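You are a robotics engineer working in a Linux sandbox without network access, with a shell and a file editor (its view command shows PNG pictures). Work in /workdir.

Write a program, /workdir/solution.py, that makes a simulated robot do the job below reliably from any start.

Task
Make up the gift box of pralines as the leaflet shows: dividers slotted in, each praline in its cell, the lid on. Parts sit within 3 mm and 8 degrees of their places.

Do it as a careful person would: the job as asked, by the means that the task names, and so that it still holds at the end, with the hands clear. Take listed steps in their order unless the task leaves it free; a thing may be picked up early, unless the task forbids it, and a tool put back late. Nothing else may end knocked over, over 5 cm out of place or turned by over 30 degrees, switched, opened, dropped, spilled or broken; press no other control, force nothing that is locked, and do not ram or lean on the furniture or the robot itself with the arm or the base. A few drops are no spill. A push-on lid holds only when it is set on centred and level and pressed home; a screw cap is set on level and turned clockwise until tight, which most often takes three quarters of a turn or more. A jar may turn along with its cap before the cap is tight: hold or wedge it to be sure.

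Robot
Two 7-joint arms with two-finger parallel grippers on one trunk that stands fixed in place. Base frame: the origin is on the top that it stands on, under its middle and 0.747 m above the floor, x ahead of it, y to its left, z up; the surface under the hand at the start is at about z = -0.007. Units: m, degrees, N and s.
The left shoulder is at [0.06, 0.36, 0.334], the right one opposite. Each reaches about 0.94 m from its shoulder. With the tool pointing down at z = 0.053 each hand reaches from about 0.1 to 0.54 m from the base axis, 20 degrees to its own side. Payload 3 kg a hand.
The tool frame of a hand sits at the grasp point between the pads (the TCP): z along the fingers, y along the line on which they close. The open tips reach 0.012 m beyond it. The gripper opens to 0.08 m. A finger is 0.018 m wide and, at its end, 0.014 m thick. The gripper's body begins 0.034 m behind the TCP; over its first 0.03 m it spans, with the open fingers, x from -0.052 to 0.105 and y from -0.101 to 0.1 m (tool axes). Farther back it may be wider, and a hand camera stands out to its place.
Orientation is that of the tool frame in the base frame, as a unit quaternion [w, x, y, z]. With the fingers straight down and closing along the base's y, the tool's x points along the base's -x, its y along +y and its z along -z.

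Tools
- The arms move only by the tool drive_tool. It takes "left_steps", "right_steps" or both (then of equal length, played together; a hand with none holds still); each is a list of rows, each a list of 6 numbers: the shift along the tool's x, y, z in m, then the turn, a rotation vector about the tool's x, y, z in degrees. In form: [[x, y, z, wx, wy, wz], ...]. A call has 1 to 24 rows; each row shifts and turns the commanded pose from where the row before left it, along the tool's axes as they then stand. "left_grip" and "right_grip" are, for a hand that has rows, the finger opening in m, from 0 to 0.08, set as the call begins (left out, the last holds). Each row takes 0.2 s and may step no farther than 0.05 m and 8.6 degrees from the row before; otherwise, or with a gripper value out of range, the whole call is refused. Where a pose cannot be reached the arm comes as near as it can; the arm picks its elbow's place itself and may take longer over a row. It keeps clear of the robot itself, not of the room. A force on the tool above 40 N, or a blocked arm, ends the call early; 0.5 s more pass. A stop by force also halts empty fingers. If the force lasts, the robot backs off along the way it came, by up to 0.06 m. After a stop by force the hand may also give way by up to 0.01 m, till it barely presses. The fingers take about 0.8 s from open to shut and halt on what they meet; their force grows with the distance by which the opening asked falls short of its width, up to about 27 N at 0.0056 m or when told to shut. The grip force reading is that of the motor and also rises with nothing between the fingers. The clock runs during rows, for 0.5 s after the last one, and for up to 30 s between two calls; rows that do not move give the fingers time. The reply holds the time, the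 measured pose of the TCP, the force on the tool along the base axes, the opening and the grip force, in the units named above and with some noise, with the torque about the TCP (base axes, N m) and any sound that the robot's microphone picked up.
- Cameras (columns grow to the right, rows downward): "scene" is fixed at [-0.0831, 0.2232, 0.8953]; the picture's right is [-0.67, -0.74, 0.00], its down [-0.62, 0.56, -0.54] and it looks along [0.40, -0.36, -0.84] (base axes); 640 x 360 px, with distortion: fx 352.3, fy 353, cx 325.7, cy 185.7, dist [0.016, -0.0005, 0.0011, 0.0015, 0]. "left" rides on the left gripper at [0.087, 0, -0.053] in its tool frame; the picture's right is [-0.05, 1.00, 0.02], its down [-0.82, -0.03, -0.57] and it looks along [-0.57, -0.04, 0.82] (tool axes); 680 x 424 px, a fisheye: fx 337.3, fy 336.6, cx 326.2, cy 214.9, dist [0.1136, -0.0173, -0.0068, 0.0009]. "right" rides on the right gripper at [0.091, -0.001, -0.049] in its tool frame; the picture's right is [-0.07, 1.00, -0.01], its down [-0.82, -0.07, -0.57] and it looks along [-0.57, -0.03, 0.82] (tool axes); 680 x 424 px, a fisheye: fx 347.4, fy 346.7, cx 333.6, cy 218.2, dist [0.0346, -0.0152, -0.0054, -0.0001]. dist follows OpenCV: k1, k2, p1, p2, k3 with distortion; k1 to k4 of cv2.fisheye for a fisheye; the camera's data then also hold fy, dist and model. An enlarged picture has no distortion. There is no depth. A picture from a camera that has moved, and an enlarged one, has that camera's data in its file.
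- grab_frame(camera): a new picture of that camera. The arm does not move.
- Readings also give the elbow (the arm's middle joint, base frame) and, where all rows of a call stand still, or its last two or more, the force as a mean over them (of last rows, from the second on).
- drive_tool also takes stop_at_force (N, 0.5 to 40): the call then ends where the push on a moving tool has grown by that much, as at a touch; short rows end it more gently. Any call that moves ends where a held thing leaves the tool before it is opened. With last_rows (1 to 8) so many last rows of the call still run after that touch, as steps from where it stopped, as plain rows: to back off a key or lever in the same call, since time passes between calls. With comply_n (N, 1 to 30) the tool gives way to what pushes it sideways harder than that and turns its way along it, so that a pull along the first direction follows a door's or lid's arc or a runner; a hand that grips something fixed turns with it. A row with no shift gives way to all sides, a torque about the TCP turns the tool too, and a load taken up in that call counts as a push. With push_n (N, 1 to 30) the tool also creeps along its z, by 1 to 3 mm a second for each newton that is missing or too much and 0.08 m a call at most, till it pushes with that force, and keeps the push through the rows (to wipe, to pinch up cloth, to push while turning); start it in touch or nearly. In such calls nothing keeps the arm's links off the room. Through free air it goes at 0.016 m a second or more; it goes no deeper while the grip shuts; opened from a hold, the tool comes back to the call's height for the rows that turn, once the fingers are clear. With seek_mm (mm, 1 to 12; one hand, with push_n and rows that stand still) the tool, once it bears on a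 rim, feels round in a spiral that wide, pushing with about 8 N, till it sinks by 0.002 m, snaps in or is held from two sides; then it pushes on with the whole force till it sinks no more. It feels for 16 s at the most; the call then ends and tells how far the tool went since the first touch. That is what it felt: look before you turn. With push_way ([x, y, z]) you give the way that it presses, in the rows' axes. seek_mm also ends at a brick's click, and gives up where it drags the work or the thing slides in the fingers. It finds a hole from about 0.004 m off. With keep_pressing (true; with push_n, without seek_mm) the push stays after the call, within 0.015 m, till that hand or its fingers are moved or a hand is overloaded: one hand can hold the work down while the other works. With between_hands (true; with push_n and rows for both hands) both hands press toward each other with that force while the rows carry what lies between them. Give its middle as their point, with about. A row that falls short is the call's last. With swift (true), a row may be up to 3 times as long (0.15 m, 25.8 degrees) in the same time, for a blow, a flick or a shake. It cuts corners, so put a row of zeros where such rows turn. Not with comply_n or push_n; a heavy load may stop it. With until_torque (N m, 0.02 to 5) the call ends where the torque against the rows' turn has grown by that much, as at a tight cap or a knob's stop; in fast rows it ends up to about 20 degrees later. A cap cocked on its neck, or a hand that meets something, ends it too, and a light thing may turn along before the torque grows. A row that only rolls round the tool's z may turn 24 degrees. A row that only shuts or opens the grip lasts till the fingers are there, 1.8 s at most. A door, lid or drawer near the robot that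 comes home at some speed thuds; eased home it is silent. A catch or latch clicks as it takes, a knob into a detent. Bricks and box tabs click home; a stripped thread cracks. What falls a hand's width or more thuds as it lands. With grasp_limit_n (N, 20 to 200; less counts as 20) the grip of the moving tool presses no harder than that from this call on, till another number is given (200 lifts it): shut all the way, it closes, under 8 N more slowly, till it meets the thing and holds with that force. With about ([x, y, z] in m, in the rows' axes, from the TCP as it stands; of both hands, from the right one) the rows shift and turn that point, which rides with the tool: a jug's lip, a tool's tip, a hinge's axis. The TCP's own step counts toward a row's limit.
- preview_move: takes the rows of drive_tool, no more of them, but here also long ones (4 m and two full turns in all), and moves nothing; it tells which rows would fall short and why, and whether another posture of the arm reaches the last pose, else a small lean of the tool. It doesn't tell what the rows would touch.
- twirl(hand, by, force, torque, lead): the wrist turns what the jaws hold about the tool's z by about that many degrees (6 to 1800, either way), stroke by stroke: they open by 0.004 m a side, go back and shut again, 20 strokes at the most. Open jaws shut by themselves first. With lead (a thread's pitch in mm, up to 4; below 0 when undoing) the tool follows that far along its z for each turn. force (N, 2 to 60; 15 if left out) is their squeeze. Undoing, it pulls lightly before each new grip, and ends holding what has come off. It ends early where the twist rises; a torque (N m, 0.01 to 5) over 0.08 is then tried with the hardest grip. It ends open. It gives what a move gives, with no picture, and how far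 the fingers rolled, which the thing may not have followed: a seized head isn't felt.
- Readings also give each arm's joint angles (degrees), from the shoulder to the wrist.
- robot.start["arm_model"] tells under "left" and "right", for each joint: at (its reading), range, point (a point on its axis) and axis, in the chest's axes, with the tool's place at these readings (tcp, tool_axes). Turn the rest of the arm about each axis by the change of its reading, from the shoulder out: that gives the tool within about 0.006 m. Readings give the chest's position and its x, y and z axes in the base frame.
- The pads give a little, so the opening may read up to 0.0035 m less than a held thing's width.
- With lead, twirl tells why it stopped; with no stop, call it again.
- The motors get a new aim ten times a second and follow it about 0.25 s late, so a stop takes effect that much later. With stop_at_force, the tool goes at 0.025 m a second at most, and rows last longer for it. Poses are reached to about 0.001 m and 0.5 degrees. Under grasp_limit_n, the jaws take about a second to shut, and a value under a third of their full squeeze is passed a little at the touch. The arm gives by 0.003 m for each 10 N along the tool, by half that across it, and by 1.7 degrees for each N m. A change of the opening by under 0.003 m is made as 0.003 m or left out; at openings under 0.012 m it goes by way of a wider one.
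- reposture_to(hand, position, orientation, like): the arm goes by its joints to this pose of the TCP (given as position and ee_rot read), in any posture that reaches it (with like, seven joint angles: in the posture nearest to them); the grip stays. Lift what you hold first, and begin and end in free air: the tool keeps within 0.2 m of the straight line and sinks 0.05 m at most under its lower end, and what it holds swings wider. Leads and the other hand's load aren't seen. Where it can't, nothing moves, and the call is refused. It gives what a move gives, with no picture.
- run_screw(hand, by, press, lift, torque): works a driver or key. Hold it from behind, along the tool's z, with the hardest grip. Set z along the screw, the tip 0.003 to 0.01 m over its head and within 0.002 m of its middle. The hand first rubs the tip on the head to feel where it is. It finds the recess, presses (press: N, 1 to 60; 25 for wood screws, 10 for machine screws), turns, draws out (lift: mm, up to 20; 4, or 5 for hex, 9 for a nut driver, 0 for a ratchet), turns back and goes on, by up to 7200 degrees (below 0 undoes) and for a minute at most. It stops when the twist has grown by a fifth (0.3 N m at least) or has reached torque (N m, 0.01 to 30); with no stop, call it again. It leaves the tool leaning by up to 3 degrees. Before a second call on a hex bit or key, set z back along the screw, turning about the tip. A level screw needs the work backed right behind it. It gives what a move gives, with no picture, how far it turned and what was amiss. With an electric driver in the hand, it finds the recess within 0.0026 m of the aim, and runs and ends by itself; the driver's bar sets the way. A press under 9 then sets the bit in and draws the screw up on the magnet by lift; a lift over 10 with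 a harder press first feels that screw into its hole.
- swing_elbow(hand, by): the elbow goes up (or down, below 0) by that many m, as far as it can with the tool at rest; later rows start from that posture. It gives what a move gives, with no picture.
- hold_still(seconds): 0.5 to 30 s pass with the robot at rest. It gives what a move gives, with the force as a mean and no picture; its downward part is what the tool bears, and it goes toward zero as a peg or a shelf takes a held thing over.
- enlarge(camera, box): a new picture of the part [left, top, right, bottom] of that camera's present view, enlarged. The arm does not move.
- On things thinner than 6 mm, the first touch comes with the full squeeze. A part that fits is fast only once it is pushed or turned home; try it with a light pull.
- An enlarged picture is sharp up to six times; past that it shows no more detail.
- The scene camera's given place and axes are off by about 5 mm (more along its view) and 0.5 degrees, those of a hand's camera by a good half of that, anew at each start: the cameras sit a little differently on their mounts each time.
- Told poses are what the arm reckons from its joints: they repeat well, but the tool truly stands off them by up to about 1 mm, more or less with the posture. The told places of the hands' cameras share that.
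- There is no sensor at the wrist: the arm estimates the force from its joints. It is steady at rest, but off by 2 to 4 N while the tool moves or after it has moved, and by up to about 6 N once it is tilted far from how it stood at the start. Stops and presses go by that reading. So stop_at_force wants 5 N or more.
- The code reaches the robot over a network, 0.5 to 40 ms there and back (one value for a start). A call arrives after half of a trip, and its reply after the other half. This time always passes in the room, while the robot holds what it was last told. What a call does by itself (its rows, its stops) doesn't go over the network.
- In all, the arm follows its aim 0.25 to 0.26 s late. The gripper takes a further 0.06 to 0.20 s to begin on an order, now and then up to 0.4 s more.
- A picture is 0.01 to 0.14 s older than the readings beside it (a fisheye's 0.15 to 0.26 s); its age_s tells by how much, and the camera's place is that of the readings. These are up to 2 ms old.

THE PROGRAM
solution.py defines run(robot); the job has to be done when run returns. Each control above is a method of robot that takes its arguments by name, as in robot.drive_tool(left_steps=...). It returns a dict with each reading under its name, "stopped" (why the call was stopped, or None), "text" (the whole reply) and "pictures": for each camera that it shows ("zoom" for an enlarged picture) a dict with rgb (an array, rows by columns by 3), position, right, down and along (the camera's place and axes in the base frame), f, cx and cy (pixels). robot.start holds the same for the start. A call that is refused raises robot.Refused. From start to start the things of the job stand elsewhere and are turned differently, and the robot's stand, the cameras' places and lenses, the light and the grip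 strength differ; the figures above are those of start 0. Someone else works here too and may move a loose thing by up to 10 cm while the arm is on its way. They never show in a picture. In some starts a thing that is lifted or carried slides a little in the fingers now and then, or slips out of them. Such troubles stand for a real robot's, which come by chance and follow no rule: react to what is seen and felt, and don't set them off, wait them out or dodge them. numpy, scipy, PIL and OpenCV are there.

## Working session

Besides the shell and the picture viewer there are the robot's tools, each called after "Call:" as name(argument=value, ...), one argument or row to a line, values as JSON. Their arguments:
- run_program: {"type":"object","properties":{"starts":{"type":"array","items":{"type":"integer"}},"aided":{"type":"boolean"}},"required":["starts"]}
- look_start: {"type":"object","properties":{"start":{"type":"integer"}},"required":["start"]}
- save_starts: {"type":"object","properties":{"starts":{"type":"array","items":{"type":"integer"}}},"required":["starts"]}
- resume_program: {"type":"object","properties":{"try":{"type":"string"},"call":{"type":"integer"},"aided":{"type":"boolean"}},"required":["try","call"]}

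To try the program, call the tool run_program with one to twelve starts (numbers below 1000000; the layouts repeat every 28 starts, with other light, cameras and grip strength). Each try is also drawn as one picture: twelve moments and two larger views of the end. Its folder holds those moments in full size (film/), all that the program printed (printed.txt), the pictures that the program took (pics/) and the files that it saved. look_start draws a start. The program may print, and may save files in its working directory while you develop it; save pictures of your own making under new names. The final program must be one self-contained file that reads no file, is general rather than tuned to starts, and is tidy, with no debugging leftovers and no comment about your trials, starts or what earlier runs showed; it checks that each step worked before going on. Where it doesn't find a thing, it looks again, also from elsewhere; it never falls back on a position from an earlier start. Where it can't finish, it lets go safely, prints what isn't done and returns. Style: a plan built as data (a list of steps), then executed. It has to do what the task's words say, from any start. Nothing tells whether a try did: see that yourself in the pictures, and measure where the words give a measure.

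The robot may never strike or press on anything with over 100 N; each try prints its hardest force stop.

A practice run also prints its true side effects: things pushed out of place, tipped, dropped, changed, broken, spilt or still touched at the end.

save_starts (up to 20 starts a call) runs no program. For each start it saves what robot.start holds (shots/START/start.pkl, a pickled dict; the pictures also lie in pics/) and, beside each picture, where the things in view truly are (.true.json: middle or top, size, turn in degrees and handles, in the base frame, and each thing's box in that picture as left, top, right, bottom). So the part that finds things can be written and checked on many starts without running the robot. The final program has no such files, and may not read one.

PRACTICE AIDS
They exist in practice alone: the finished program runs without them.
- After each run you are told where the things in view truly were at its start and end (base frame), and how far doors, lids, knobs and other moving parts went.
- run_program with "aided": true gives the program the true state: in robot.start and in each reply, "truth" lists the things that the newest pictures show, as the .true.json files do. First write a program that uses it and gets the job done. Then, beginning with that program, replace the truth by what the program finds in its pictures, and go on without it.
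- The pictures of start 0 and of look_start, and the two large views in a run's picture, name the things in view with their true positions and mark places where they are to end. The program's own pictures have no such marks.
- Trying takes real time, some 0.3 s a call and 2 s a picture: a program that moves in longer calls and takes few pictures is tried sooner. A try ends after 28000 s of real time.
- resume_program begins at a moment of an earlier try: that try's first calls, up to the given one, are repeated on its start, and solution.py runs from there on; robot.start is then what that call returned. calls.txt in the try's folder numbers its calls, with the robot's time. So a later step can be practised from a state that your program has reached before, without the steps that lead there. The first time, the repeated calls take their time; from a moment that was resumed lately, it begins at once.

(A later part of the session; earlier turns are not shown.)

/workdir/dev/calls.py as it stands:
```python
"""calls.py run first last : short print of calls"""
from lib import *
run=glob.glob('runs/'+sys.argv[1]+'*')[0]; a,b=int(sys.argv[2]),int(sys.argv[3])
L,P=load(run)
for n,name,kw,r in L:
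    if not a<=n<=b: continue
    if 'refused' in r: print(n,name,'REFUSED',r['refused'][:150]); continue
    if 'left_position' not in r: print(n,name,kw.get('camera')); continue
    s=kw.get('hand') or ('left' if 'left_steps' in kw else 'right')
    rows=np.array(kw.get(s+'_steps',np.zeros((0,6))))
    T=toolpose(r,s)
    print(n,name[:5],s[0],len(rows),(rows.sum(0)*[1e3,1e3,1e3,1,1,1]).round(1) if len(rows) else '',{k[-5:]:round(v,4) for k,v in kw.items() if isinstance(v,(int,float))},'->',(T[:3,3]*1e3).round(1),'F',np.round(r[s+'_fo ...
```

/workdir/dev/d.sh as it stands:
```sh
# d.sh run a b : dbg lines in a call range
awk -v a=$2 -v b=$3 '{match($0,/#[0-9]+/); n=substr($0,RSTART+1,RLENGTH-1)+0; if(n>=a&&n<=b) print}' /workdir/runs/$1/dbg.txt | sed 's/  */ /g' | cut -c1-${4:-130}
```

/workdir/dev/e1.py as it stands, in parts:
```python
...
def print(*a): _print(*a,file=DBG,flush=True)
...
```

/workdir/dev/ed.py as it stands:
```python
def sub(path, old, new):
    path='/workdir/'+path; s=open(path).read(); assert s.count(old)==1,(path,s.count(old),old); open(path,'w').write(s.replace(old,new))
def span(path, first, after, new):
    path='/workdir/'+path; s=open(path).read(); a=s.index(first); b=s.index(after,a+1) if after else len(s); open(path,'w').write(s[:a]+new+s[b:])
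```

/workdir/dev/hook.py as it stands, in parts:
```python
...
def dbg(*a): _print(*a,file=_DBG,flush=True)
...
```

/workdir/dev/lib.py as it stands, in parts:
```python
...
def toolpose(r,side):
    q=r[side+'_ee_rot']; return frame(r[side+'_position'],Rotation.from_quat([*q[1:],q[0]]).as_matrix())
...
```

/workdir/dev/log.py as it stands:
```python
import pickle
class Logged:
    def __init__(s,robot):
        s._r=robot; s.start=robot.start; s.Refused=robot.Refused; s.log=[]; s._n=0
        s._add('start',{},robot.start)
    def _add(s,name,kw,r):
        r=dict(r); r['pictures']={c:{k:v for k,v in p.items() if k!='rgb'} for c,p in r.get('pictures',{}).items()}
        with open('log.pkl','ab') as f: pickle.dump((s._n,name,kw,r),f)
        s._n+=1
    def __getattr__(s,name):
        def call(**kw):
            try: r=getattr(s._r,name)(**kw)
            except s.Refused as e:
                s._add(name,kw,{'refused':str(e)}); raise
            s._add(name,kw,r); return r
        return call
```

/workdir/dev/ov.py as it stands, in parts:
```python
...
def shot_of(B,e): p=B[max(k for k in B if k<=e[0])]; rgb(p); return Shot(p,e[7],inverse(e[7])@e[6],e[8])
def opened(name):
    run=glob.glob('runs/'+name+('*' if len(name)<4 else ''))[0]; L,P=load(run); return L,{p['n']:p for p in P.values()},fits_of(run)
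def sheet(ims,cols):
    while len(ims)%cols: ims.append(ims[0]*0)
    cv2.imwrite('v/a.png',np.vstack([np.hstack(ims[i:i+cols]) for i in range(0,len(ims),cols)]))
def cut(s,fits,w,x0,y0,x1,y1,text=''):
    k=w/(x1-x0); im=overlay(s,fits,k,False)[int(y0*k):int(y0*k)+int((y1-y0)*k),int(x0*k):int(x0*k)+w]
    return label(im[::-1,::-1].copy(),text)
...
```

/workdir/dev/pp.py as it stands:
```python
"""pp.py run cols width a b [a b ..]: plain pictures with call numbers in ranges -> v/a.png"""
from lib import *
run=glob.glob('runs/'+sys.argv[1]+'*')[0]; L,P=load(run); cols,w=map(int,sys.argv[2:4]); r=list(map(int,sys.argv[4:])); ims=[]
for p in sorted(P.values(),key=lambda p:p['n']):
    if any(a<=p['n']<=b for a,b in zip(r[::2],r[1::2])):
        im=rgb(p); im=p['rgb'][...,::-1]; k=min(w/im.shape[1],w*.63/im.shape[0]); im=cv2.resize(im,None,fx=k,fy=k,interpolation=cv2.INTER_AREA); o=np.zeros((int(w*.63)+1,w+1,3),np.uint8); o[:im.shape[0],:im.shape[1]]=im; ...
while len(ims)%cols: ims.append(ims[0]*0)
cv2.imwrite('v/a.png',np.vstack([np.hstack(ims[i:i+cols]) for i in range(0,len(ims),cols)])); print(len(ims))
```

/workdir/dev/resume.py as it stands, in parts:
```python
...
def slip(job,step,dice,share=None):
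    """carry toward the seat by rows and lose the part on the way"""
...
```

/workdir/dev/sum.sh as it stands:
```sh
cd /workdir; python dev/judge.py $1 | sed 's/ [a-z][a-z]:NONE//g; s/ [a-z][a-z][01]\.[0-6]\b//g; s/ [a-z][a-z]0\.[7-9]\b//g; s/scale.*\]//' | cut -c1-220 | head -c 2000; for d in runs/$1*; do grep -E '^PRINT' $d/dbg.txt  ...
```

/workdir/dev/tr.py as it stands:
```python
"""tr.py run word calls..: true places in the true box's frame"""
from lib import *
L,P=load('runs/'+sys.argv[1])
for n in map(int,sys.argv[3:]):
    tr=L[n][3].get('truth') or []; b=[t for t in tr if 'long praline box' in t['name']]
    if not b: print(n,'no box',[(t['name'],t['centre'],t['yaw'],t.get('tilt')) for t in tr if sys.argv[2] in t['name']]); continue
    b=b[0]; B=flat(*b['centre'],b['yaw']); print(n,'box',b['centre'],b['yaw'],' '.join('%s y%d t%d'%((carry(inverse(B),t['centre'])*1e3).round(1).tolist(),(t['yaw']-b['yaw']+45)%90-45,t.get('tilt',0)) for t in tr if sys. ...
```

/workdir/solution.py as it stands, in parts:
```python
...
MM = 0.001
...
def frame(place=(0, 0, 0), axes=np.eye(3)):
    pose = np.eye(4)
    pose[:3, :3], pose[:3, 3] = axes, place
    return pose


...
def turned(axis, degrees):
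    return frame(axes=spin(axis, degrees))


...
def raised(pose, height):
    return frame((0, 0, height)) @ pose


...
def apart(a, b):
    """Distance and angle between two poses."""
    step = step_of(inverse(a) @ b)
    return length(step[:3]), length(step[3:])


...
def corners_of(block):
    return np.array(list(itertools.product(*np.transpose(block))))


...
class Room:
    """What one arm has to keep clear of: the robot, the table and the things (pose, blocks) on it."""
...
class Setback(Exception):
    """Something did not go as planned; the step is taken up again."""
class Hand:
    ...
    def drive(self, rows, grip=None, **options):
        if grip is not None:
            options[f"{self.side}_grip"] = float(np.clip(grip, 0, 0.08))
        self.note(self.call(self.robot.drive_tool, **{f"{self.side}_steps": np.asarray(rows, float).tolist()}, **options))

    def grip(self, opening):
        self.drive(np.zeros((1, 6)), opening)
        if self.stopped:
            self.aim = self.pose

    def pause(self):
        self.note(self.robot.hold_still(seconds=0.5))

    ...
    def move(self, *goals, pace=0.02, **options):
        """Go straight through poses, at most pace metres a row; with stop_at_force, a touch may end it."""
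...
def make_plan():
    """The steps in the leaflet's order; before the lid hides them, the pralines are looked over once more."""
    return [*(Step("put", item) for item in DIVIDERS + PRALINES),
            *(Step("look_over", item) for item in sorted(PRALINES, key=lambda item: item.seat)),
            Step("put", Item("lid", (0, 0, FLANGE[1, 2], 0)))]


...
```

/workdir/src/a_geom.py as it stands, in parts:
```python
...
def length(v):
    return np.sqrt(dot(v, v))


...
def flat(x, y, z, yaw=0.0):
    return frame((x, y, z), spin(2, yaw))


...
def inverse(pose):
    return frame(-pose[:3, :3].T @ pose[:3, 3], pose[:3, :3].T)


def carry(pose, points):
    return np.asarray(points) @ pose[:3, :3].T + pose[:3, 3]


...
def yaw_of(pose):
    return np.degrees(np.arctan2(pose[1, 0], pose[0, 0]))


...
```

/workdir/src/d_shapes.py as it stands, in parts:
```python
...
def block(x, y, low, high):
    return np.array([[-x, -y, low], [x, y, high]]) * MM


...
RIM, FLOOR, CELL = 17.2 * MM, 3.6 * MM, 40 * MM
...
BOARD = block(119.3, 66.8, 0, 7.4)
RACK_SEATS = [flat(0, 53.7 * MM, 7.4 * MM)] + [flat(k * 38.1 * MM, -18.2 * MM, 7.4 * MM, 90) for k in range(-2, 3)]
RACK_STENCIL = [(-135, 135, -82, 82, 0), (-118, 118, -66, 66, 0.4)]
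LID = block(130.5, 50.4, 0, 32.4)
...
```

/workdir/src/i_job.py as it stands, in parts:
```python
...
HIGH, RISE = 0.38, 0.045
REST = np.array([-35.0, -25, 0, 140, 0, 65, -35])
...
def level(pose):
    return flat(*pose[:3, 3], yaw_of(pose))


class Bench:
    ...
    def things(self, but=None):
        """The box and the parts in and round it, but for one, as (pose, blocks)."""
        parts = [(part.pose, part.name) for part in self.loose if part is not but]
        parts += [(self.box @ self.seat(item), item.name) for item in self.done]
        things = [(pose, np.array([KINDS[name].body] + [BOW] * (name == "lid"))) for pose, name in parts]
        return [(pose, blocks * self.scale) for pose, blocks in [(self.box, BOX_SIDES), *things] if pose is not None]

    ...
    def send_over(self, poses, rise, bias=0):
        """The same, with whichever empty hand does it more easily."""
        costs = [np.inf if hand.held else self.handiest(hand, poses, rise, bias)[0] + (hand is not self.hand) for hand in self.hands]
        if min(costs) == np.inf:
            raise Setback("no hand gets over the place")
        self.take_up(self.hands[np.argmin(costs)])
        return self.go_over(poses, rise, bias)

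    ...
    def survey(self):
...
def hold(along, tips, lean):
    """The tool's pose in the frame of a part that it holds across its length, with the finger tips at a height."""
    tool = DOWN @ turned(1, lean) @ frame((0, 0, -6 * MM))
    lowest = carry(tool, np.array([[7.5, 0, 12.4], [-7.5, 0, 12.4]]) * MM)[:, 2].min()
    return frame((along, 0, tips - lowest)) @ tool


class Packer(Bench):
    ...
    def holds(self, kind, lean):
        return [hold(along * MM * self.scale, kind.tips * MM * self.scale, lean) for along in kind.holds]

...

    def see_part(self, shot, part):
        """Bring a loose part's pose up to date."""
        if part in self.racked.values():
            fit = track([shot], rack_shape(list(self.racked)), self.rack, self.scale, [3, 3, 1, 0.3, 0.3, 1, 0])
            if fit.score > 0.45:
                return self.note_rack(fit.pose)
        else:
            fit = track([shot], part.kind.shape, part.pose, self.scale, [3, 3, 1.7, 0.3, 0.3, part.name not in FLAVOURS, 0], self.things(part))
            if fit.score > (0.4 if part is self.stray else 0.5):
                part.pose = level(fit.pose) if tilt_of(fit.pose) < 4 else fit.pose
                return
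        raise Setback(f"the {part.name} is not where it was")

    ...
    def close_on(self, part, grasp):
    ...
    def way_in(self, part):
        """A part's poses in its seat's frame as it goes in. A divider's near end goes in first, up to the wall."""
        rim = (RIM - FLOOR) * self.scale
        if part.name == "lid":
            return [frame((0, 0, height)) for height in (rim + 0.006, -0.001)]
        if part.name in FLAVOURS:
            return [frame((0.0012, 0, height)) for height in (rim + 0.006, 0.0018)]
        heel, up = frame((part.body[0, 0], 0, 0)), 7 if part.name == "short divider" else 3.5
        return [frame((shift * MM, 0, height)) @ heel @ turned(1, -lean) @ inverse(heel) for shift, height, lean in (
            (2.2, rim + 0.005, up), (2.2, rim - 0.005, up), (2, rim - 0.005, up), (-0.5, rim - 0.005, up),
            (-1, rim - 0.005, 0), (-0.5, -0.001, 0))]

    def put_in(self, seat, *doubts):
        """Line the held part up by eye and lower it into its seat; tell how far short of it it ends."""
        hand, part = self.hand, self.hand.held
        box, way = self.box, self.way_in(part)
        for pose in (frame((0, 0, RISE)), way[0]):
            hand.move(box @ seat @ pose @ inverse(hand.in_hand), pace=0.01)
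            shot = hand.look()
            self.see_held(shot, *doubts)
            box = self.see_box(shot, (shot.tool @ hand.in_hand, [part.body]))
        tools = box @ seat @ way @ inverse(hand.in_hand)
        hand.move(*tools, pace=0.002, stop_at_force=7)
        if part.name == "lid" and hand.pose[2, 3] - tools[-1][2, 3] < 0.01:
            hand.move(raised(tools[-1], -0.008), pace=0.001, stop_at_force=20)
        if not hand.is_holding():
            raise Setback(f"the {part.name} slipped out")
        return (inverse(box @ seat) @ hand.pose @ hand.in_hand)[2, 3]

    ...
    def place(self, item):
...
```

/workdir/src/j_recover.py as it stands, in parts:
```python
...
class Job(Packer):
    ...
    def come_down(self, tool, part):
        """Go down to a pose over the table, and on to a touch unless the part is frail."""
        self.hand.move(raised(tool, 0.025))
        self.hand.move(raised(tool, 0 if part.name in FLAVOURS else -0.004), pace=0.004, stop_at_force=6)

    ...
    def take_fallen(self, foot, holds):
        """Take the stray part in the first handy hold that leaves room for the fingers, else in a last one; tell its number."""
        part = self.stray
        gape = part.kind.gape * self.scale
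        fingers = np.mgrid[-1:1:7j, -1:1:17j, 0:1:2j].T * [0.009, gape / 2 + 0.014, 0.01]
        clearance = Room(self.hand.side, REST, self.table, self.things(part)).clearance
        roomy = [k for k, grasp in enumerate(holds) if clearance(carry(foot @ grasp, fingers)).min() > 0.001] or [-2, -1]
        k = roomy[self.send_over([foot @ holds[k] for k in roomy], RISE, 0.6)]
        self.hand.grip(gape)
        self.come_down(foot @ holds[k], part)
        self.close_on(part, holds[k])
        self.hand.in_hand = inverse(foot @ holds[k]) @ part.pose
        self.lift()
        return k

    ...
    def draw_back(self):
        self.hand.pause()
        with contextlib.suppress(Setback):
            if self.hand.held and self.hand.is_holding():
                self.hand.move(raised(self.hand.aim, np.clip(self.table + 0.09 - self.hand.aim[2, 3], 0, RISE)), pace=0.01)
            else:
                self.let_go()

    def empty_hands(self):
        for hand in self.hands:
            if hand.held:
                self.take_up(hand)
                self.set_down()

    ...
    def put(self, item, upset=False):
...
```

View /workdir/v/a.png

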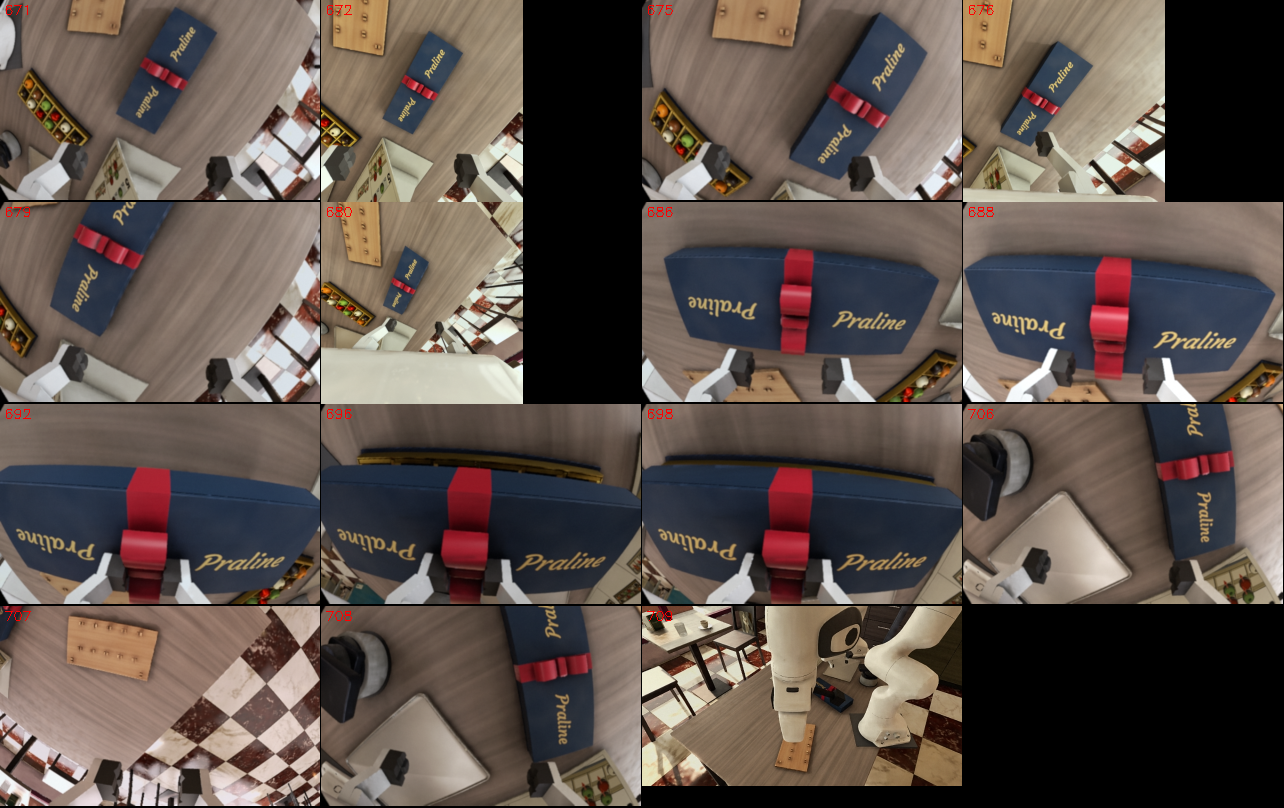

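```bash
cd /workdir; sh dev/d.sh 043_start65 228 251 110 | grep -v "choose\|!!\|put_in\|see_box\|PRINT" | head -c 1300; python dev/tr.py 043_start65 short 243 | head -c 600; python dev/calls.py 043_start65 244 251 | cut -c1-130; python dev/pp.py 043_start65 3 420 231 244
```

```text
#228 make_room cpu 34
 #229 see_held [ 0.7 -0. -0.1 179. 0.1 18.6] score 0.86 share 0.62
 #229 see_held [ 0.6 -0. 0.5 179.2 0.1 16.8] score 0.85 share 0.62
#230 place short divider cpu 36
#231 recover short divider cpu 36
#234 find_stray short divider cpu 36
 #245 find_stray p [253.8 213.3 1.7] yaw -171.60 tilt [-8.27 56.16] s 1.0131 score 0.79 share 1.00
 #245 find_stray p [253.6 212.4 -1.3] yaw -171.72 tilt [-7.1 47.66] s 1.0131 score 0.65 share 1.00
 #245 find_stray p [253.7 213.3 1.7] yaw -171.58 tilt [-8.33 56.47] s 1.0131 score 0.77 share 1.00
 #245 find_stray p [253.7 213.3 1.7] yaw -171.61 tilt [-8.25 56.07] s 1.0131 score 0.78 share 1.00
#246 right_divider cpu 38
#246 take_fallen cpu 38
#251 recover short divider cpu 39
243 box [0.283, 0.02, 0.002] -169.0 [-22.2, -292.1, 5.0] y-5 t0 [-18.8, -254.1, 5.0] y-5 t0 [-9.5, -195.8, 0.0] y27 t90 [-81.4, 0.5, 1.0] y-1 t0 [80.4, -0.3, 1.0] y-1 t0
244 grab_frame right
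245 enlarge right
246 repos r 0  {} -> [291.9 220.5  60.8] F [ 0. -1. -1.] o 0.0799  
247 drive r 1 [0. 0. 0. 0. 0. 0.] {'_grip': 0.0203} -> [291.9 220.5  60.8] F [-0. -1. -1.] o 0.0203  
248 drive r 3 [-15.8  -1.6  15.9  -0.    0.    0. ] {} -> [293.9 219.4  38.4] F [ 0.  0. -2.] o 0.0203  
249 drive r 9 [-18.7   0.   22.2   0.    0.    0. ] {'force': 6} -> [294.9 219.3  21.1] F [ 0. -0. -0.] o 0.0203 stopped in row 7 
250 drive r 1 [0. 0. 0. 0. 0. 0.] {'_grip': 0.0} -> [293.9 219.5  21.1] F [ 0.  0. -2.] o 0.0  
251 hold_ r 0  {'conds': 0.5} -> [293.9 219.5  21.1] F [ 0.  0. -2.] o 0.0  
6
```

View /workdir/v/a.png

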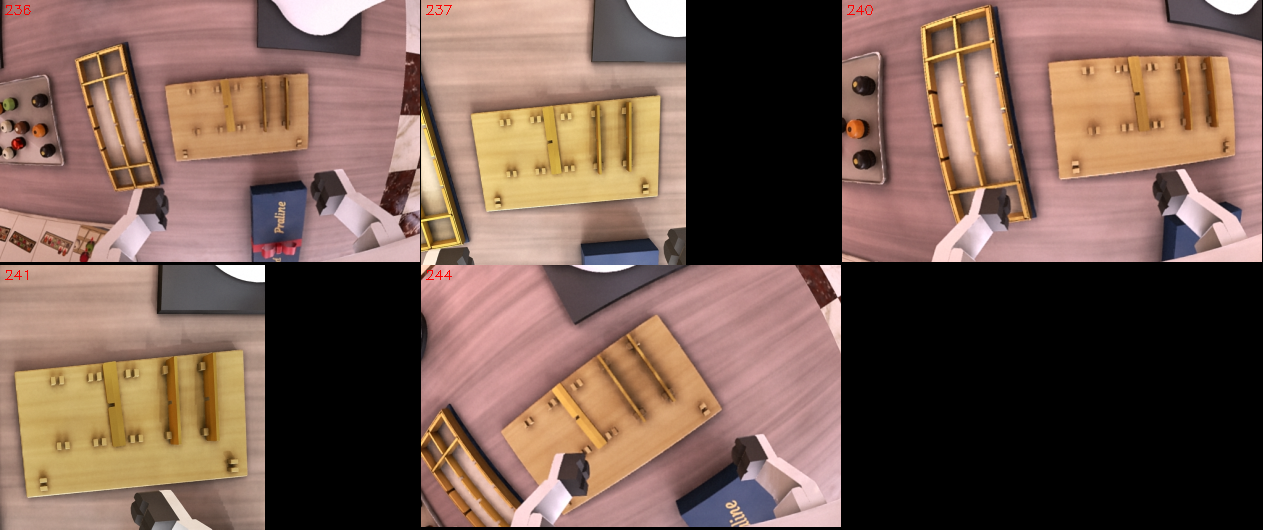

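```bash
cd /workdir; cat > dev/t_ins.py <<'E'
"""each divider insertion: true offset at the last look (along away from the camera, sideways), end height over the last good one, box shift"""
from ov import *
for run in sorted(sum((glob.glob('runs/'+a+'*') for a in sys.argv[1:]),[])):
    L,B,F=opened(run[5:]); lines=[l.split() for l in open(run+'/dbg.txt') if l[0]=='#' and l.split()[1] in('place','put_in')]; groups=[]
    for l in lines:
        if l[1]=='place': groups.append((l[2],[]))
        else: groups[-1][1].append(int(l[0][1:]))
    for nm,ns in groups:
        if nm not in('long','short') or len(ns)<2: continue
        out=''
        for n in ns:
            e=[e for e in F if e[1]=='see_box' and e[0]>n][1]; T=e[7]; s=e[3]; tr=L[e[0]][3]['truth']; b=[t for t in tr if 'long praline box' in t['name']][0]
            t=min((t for t in tr if nm+' gold' in t['name']),key=lambda t:length(T[:3,3]-t['centre'])); Bx=flat(*b['centre'],yaw_of(e[5][0])); p=carry(inverse(Bx),t['centre']); p[0]-=np.round(p[0]/(CELL*s))*CELL*s
            u=-level(T)[:3,0]; d=Bx[:3,:3]@p; k=e[0]+1
            while 'stop_at_force' in L[k+1][2] and L[k+1][2]['stop_at_force']==7: k+=1
            sd='left' if 'left_steps' in L[k][2] else 'right'; r=L[k][3]; lean=np.degrees(np.arcsin(toolpose(r,sd)[2,0])); z=r[sd+'_position'][2]-e[5][0][2,3]-FLOOR*s-hold(0,.004*s,lean)[2,3]
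            out+=' | #%d a%.1f s%.1f t%d in%.0f %s z%.1f'%(k,d@u*1e3,np.cross(u,d)[2]*1e3,t.get('tilt',0),(t['centre']-T[:3,3])@u*1e3,(r['stopped'] or '')[11:17]+'/%d'%len(L[k][2][sd+'_steps']),z*1e3)
        print(run[9:],nm,sd[0],'lean %.0f'%lean,out)
E
python dev/t_ins.py 043 042_start50 | head -c 3000
```

```text
start50 short r lean -7  | #155 a1.7 s-0.0 t7 in-13 row 10/13 z5.9 | #161 a2.1 s1.4 t7 in-13 row 5 /13 z10.1 | #166 a1.7 s-2.8 t7 in-13 row 6 /14 z17.9
start50 short r lean 0  | #175 a1.8 s-0.5 t7 in-13 row 12/14 z5.4 | #181 a2.4 s0.9 t7 in-13 row 12/13 z0.5
start57 short l lean 21  | #176 a0.8 s0.5 t7 in-20 row 11/13 z3.7 | #182 a1.9 s0.7 t6 in-20 /14 z-0.7
start65 short r lean -7  | #111 a3.7 s-0.9 t7 in21 row 5 /13 z10.9 | #117 a3.8 s1.3 t14 in21 row 10/13 z4.5 | #123 a4.2 s0.2 t14 in22 row 11/13 z4.5
start65 short r lean -6  | #132 a4.1 s-0.8 t15 in21 row 10/14 z4.5 | #138 a4.8 s-1.1 t15 in21 row 11/13 z4.5 | #144 a3.8 s-0.8 t15 in21 row 10/13 z4.4
start68 short r lean 0  | #85 a1.5 s0.5 t7 in21 row 6 /13 z10.7 | #91 a2.4 s0.5 t8 in21 row 14/14 z1.3
start70 short r lean -16  | #214 a2.0 s-0.9 t7 in22 row 10/14 z10.8 | #220 a4.0 s2.1 t10 in23 row 10/14 z8.1 | #226 a2.0 s-0.9 t9 in23 row 13/14 z2.8
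start73 short r lean -34  | #134 a3.0 s-0.7 t7 in20 row 19/20 z5.5 | #139 a6.7 s0.3 t15 in22 row 7 /14 z6.3 | #144 a9.1 s-0.5 t23 in22 row 8 /14 z6.4
start73 short l lean 0  | #248 a0.0 s0.8 t6 in-15 row 4 /14 z13.7 | #254 a2.4 s-0.2 t6 in-15 row 13/14 z3.3
```

```bash
cd /workdir/dev; python - <<'E'
from ed import *
span('src/i_job.py','        """A part\'s poses in its seat\'s frame','        rim = (RIM','''        """A part's poses in its seat's frame as it goes in.

        A divider's near end goes in first, up to the wall; then it is levelled and sunk with a wiggle.
        """
''')
span('src/i_job.py','        return [frame((shift * MM, 0, height)) @ heel','    def put_in','''        wiggle = [(1 - t, np.cos(4 * np.pi * t), 1.4 * np.sin(4 * np.pi * t)) for t in np.linspace(0, 1, 17)]
        return [frame((x * MM, y * MM, height)) @ heel @ turned(1, -lean) @ inverse(heel) for x, y, height, lean in (
            (2.2, 0, rim + 0.005, up), (2.2, 0, rim - 0.005, up), (2, 0, rim - 0.005, up), (-1, 0, rim - 0.005, up),
            *((-1.5, y, rim - 0.005, rest * up) for rest, _, y in wiggle),
            *((-0.4 - 1.2 * x, y, rest * (rim - 0.004) - 0.001, 0) for rest, x, y in wiggle), (-0.3, 0, -0.001, 0))]

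''')
sub('src/i_job.py','hand.move(*tools, pace=0.002, stop_at_force=7)','hand.move(*tools, pace=0.002, stop_at_force=13 if "divider" in part.name else 7)')
sub('src/d_shapes.py','RACK_STENCIL =','''POSTS = np.array([carry(seat @ frame((side * (33 if k else 101) * MM, 0, 0)), block(4, 6.5, 0, 6.3))
                  for k, seat in enumerate(RACK_SEATS) for side in (1, -1)])
RACK_STENCIL =''')
span('src/j_recover.py','        clearance = Room(self.hand.side, REST, self.table, self.things(part)).clearance','        self.close_on(part, holds[k])','''        rack = (self.rack, np.array([BOARD - [0, 0, 3 * MM], *POSTS]) * self.scale)
        clearance = Room(self.hand.side, REST, self.table, [rack, *self.things(part)]).clearance
        roomy = [k for k, grasp in enumerate(holds) if clearance(carry(foot @ grasp, fingers)).min() > 0.001] or [-2, -1]
        while roomy:
            k = roomy[self.send_over([foot @ holds[k] for k in roomy], RISE, 0.6)]
            self.hand.grip(gape)
            self.come_down(foot @ holds[k], part)
            blocked = apart(self.hand.pose, foot @ holds[k])[0] > 0.004
            if roomy := [j for j in roomy if blocked and apart(holds[j], holds[k])[0] > 0.016]:
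                self.hand.move(raised(self.hand.aim, RISE))
''')
E
cd /workdir
cat > dev/probe_div.py <<'E'
def _run(robot):
    job=Job(robot); job.survey(); dice=np.random.default_rng(int(job.scale*1e4)); place=job.place; once=set()
    def slipping(item):
        if item not in once:
            once.add(item); u=dice.uniform()
            if u<.25:
                h=job.hand; h.move(raised(h.aim,-dice.uniform(0,.03))); h.drive([[*(np.r_[dice.normal(size=2)*.004,.008]@h.aim[:3,:3]),0,0,0]]*3,h.opening+.007); h.pause(); h.aim=h.pose; dbg('!! #%d forced slip'%(robot._n-1),item.name,h.pose[:3,3])
            else: slip(job,item,dice,0 if u<.6 else dice.uniform(0,.5) if u<.85 else dice.uniform(.5,1.1))
            raise Setback('forced')
        place(item)
    job.place=slipping
    for action,item in make_plan()[:6]:
        try: job.put(item)
        except Setback as e:
            dbg('!! #%d GAVE UP'%robot._n,e); job.draw_back(); job.empty_hands()
            job.stray=None
E
sh mk.sh; N=3 python dev/fake.py 7 | head -c 600;  cat dev/resume.py dev/probe_div.py >> solution.py; cat > dev/t_post.py <<'E'
from ov import *
L,B,F=opened('043_start65'); ims=[]
for e in [e for e in F if e[1]=='see_part'][0:3:2]:
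    s=shot_of(B,e); P=np.vstack([corners_of(b) for b in POSTS]); ims.append(cut(s,[(carry(e[5][0],P*e[3]),np.ones(len(P)))],600,0,0,680,424))
sheet(ims,2)
E
python dev/t_post.py
```

```text
 7 rrr |  balked 0 calls 84 cpu 5
```

View /workdir/v/a.png

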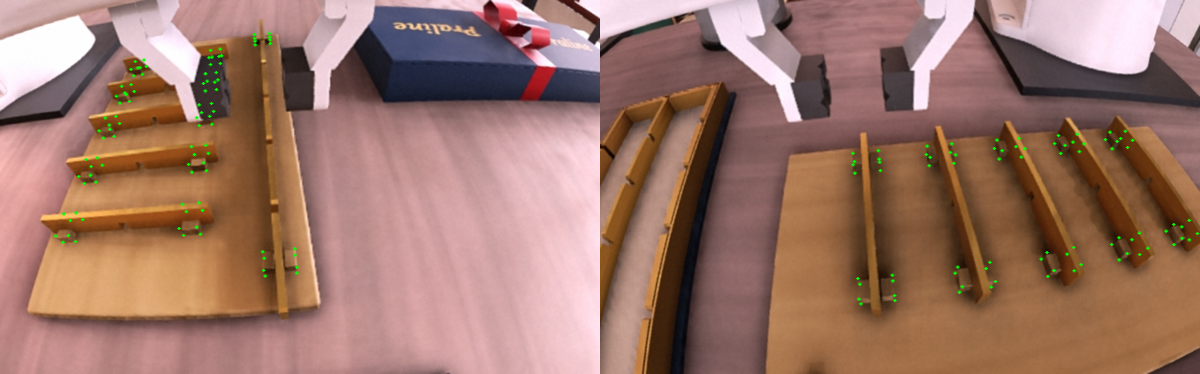

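```bash
cd /workdir; ls; cat mk.sh; wc -l src/*.py; cat dev/probe_div.py | head -c 3000; tail -c 600 solution.py
```

```text
dbg.txt
dev
mk.sh
pics
runs
shots
solution.py
src
src_bak_029
src_bak_039
src_bak_043
start0
v
cd /workdir; cat src/*.py > solution.py; if [ "$1" != final ]; then cat dev/log.py dev/hook.py >> solution.py; fi; python -m pyflakes solution.py 2>/dev/null; python -c "import ast;ast.parse(open('solution.py').read())"
   95 src/a_geom.py
   81 src/b_shot.py
  156 src/c_track.py
  141 src/d_shapes.py
  132 src/e_find.py
  189 src/f_arm.py
  134 src/g_hand.py
   37 src/h_plan.py
  442 src/i_job.py
  218 src/j_recover.py
 1625 total
def _run(robot):
    job=Job(robot); job.survey(); dice=np.random.default_rng(int(job.scale*1e4)); place=job.place; once=set()
    def slipping(item):
        if item not in once:
            once.add(item); u=dice.uniform()
            if u<.25:
                h=job.hand; h.move(raised(h.aim,-dice.uniform(0,.03))); h.drive([[*(np.r_[dice.normal(size=2)*.004,.008]@h.aim[:3,:3]),0,0,0]]*3,h.opening+.007); h.pause(); h.aim=h.pose; dbg('!! #%d forced slip'%(robot._n-1),item.name,h.pose[:3,3])
            else: slip(job,item,dice,0 if u<.6 else dice.uniform(0,.5) if u<.85 else dice.uniform(.5,1.1))
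            raise Setback('forced')
        place(item)
    job.place=slipping
    for action,item in make_plan()[:6]:
        try: job.put(item)
        except Setback as e:
            dbg('!! #%d GAVE UP'%robot._n,e); job.draw_back(); job.empty_hands()
            job.stray=None
ed(h.aim,-dice.uniform(0,.03))); h.drive([[*(np.r_[dice.normal(size=2)*.004,.008]@h.aim[:3,:3]),0,0,0]]*3,h.opening+.007); h.pause(); h.aim=h.pose; dbg('!! #%d forced slip'%(robot._n-1),item.name,h.pose[:3,3])
            else: slip(job,item,dice,0 if u<.6 else dice.uniform(0,.5) if u<.85 else dice.uniform(.5,1.1))
            raise Setback('forced')
        place(item)
    job.place=slipping
    for action,item in make_plan()[:6]:
        try: job.put(item)
        except Setback as e:
            dbg('!! #%d GAVE UP'%robot._n,e); job.draw_back(); job.empty_hands()
            job.stray=None
```

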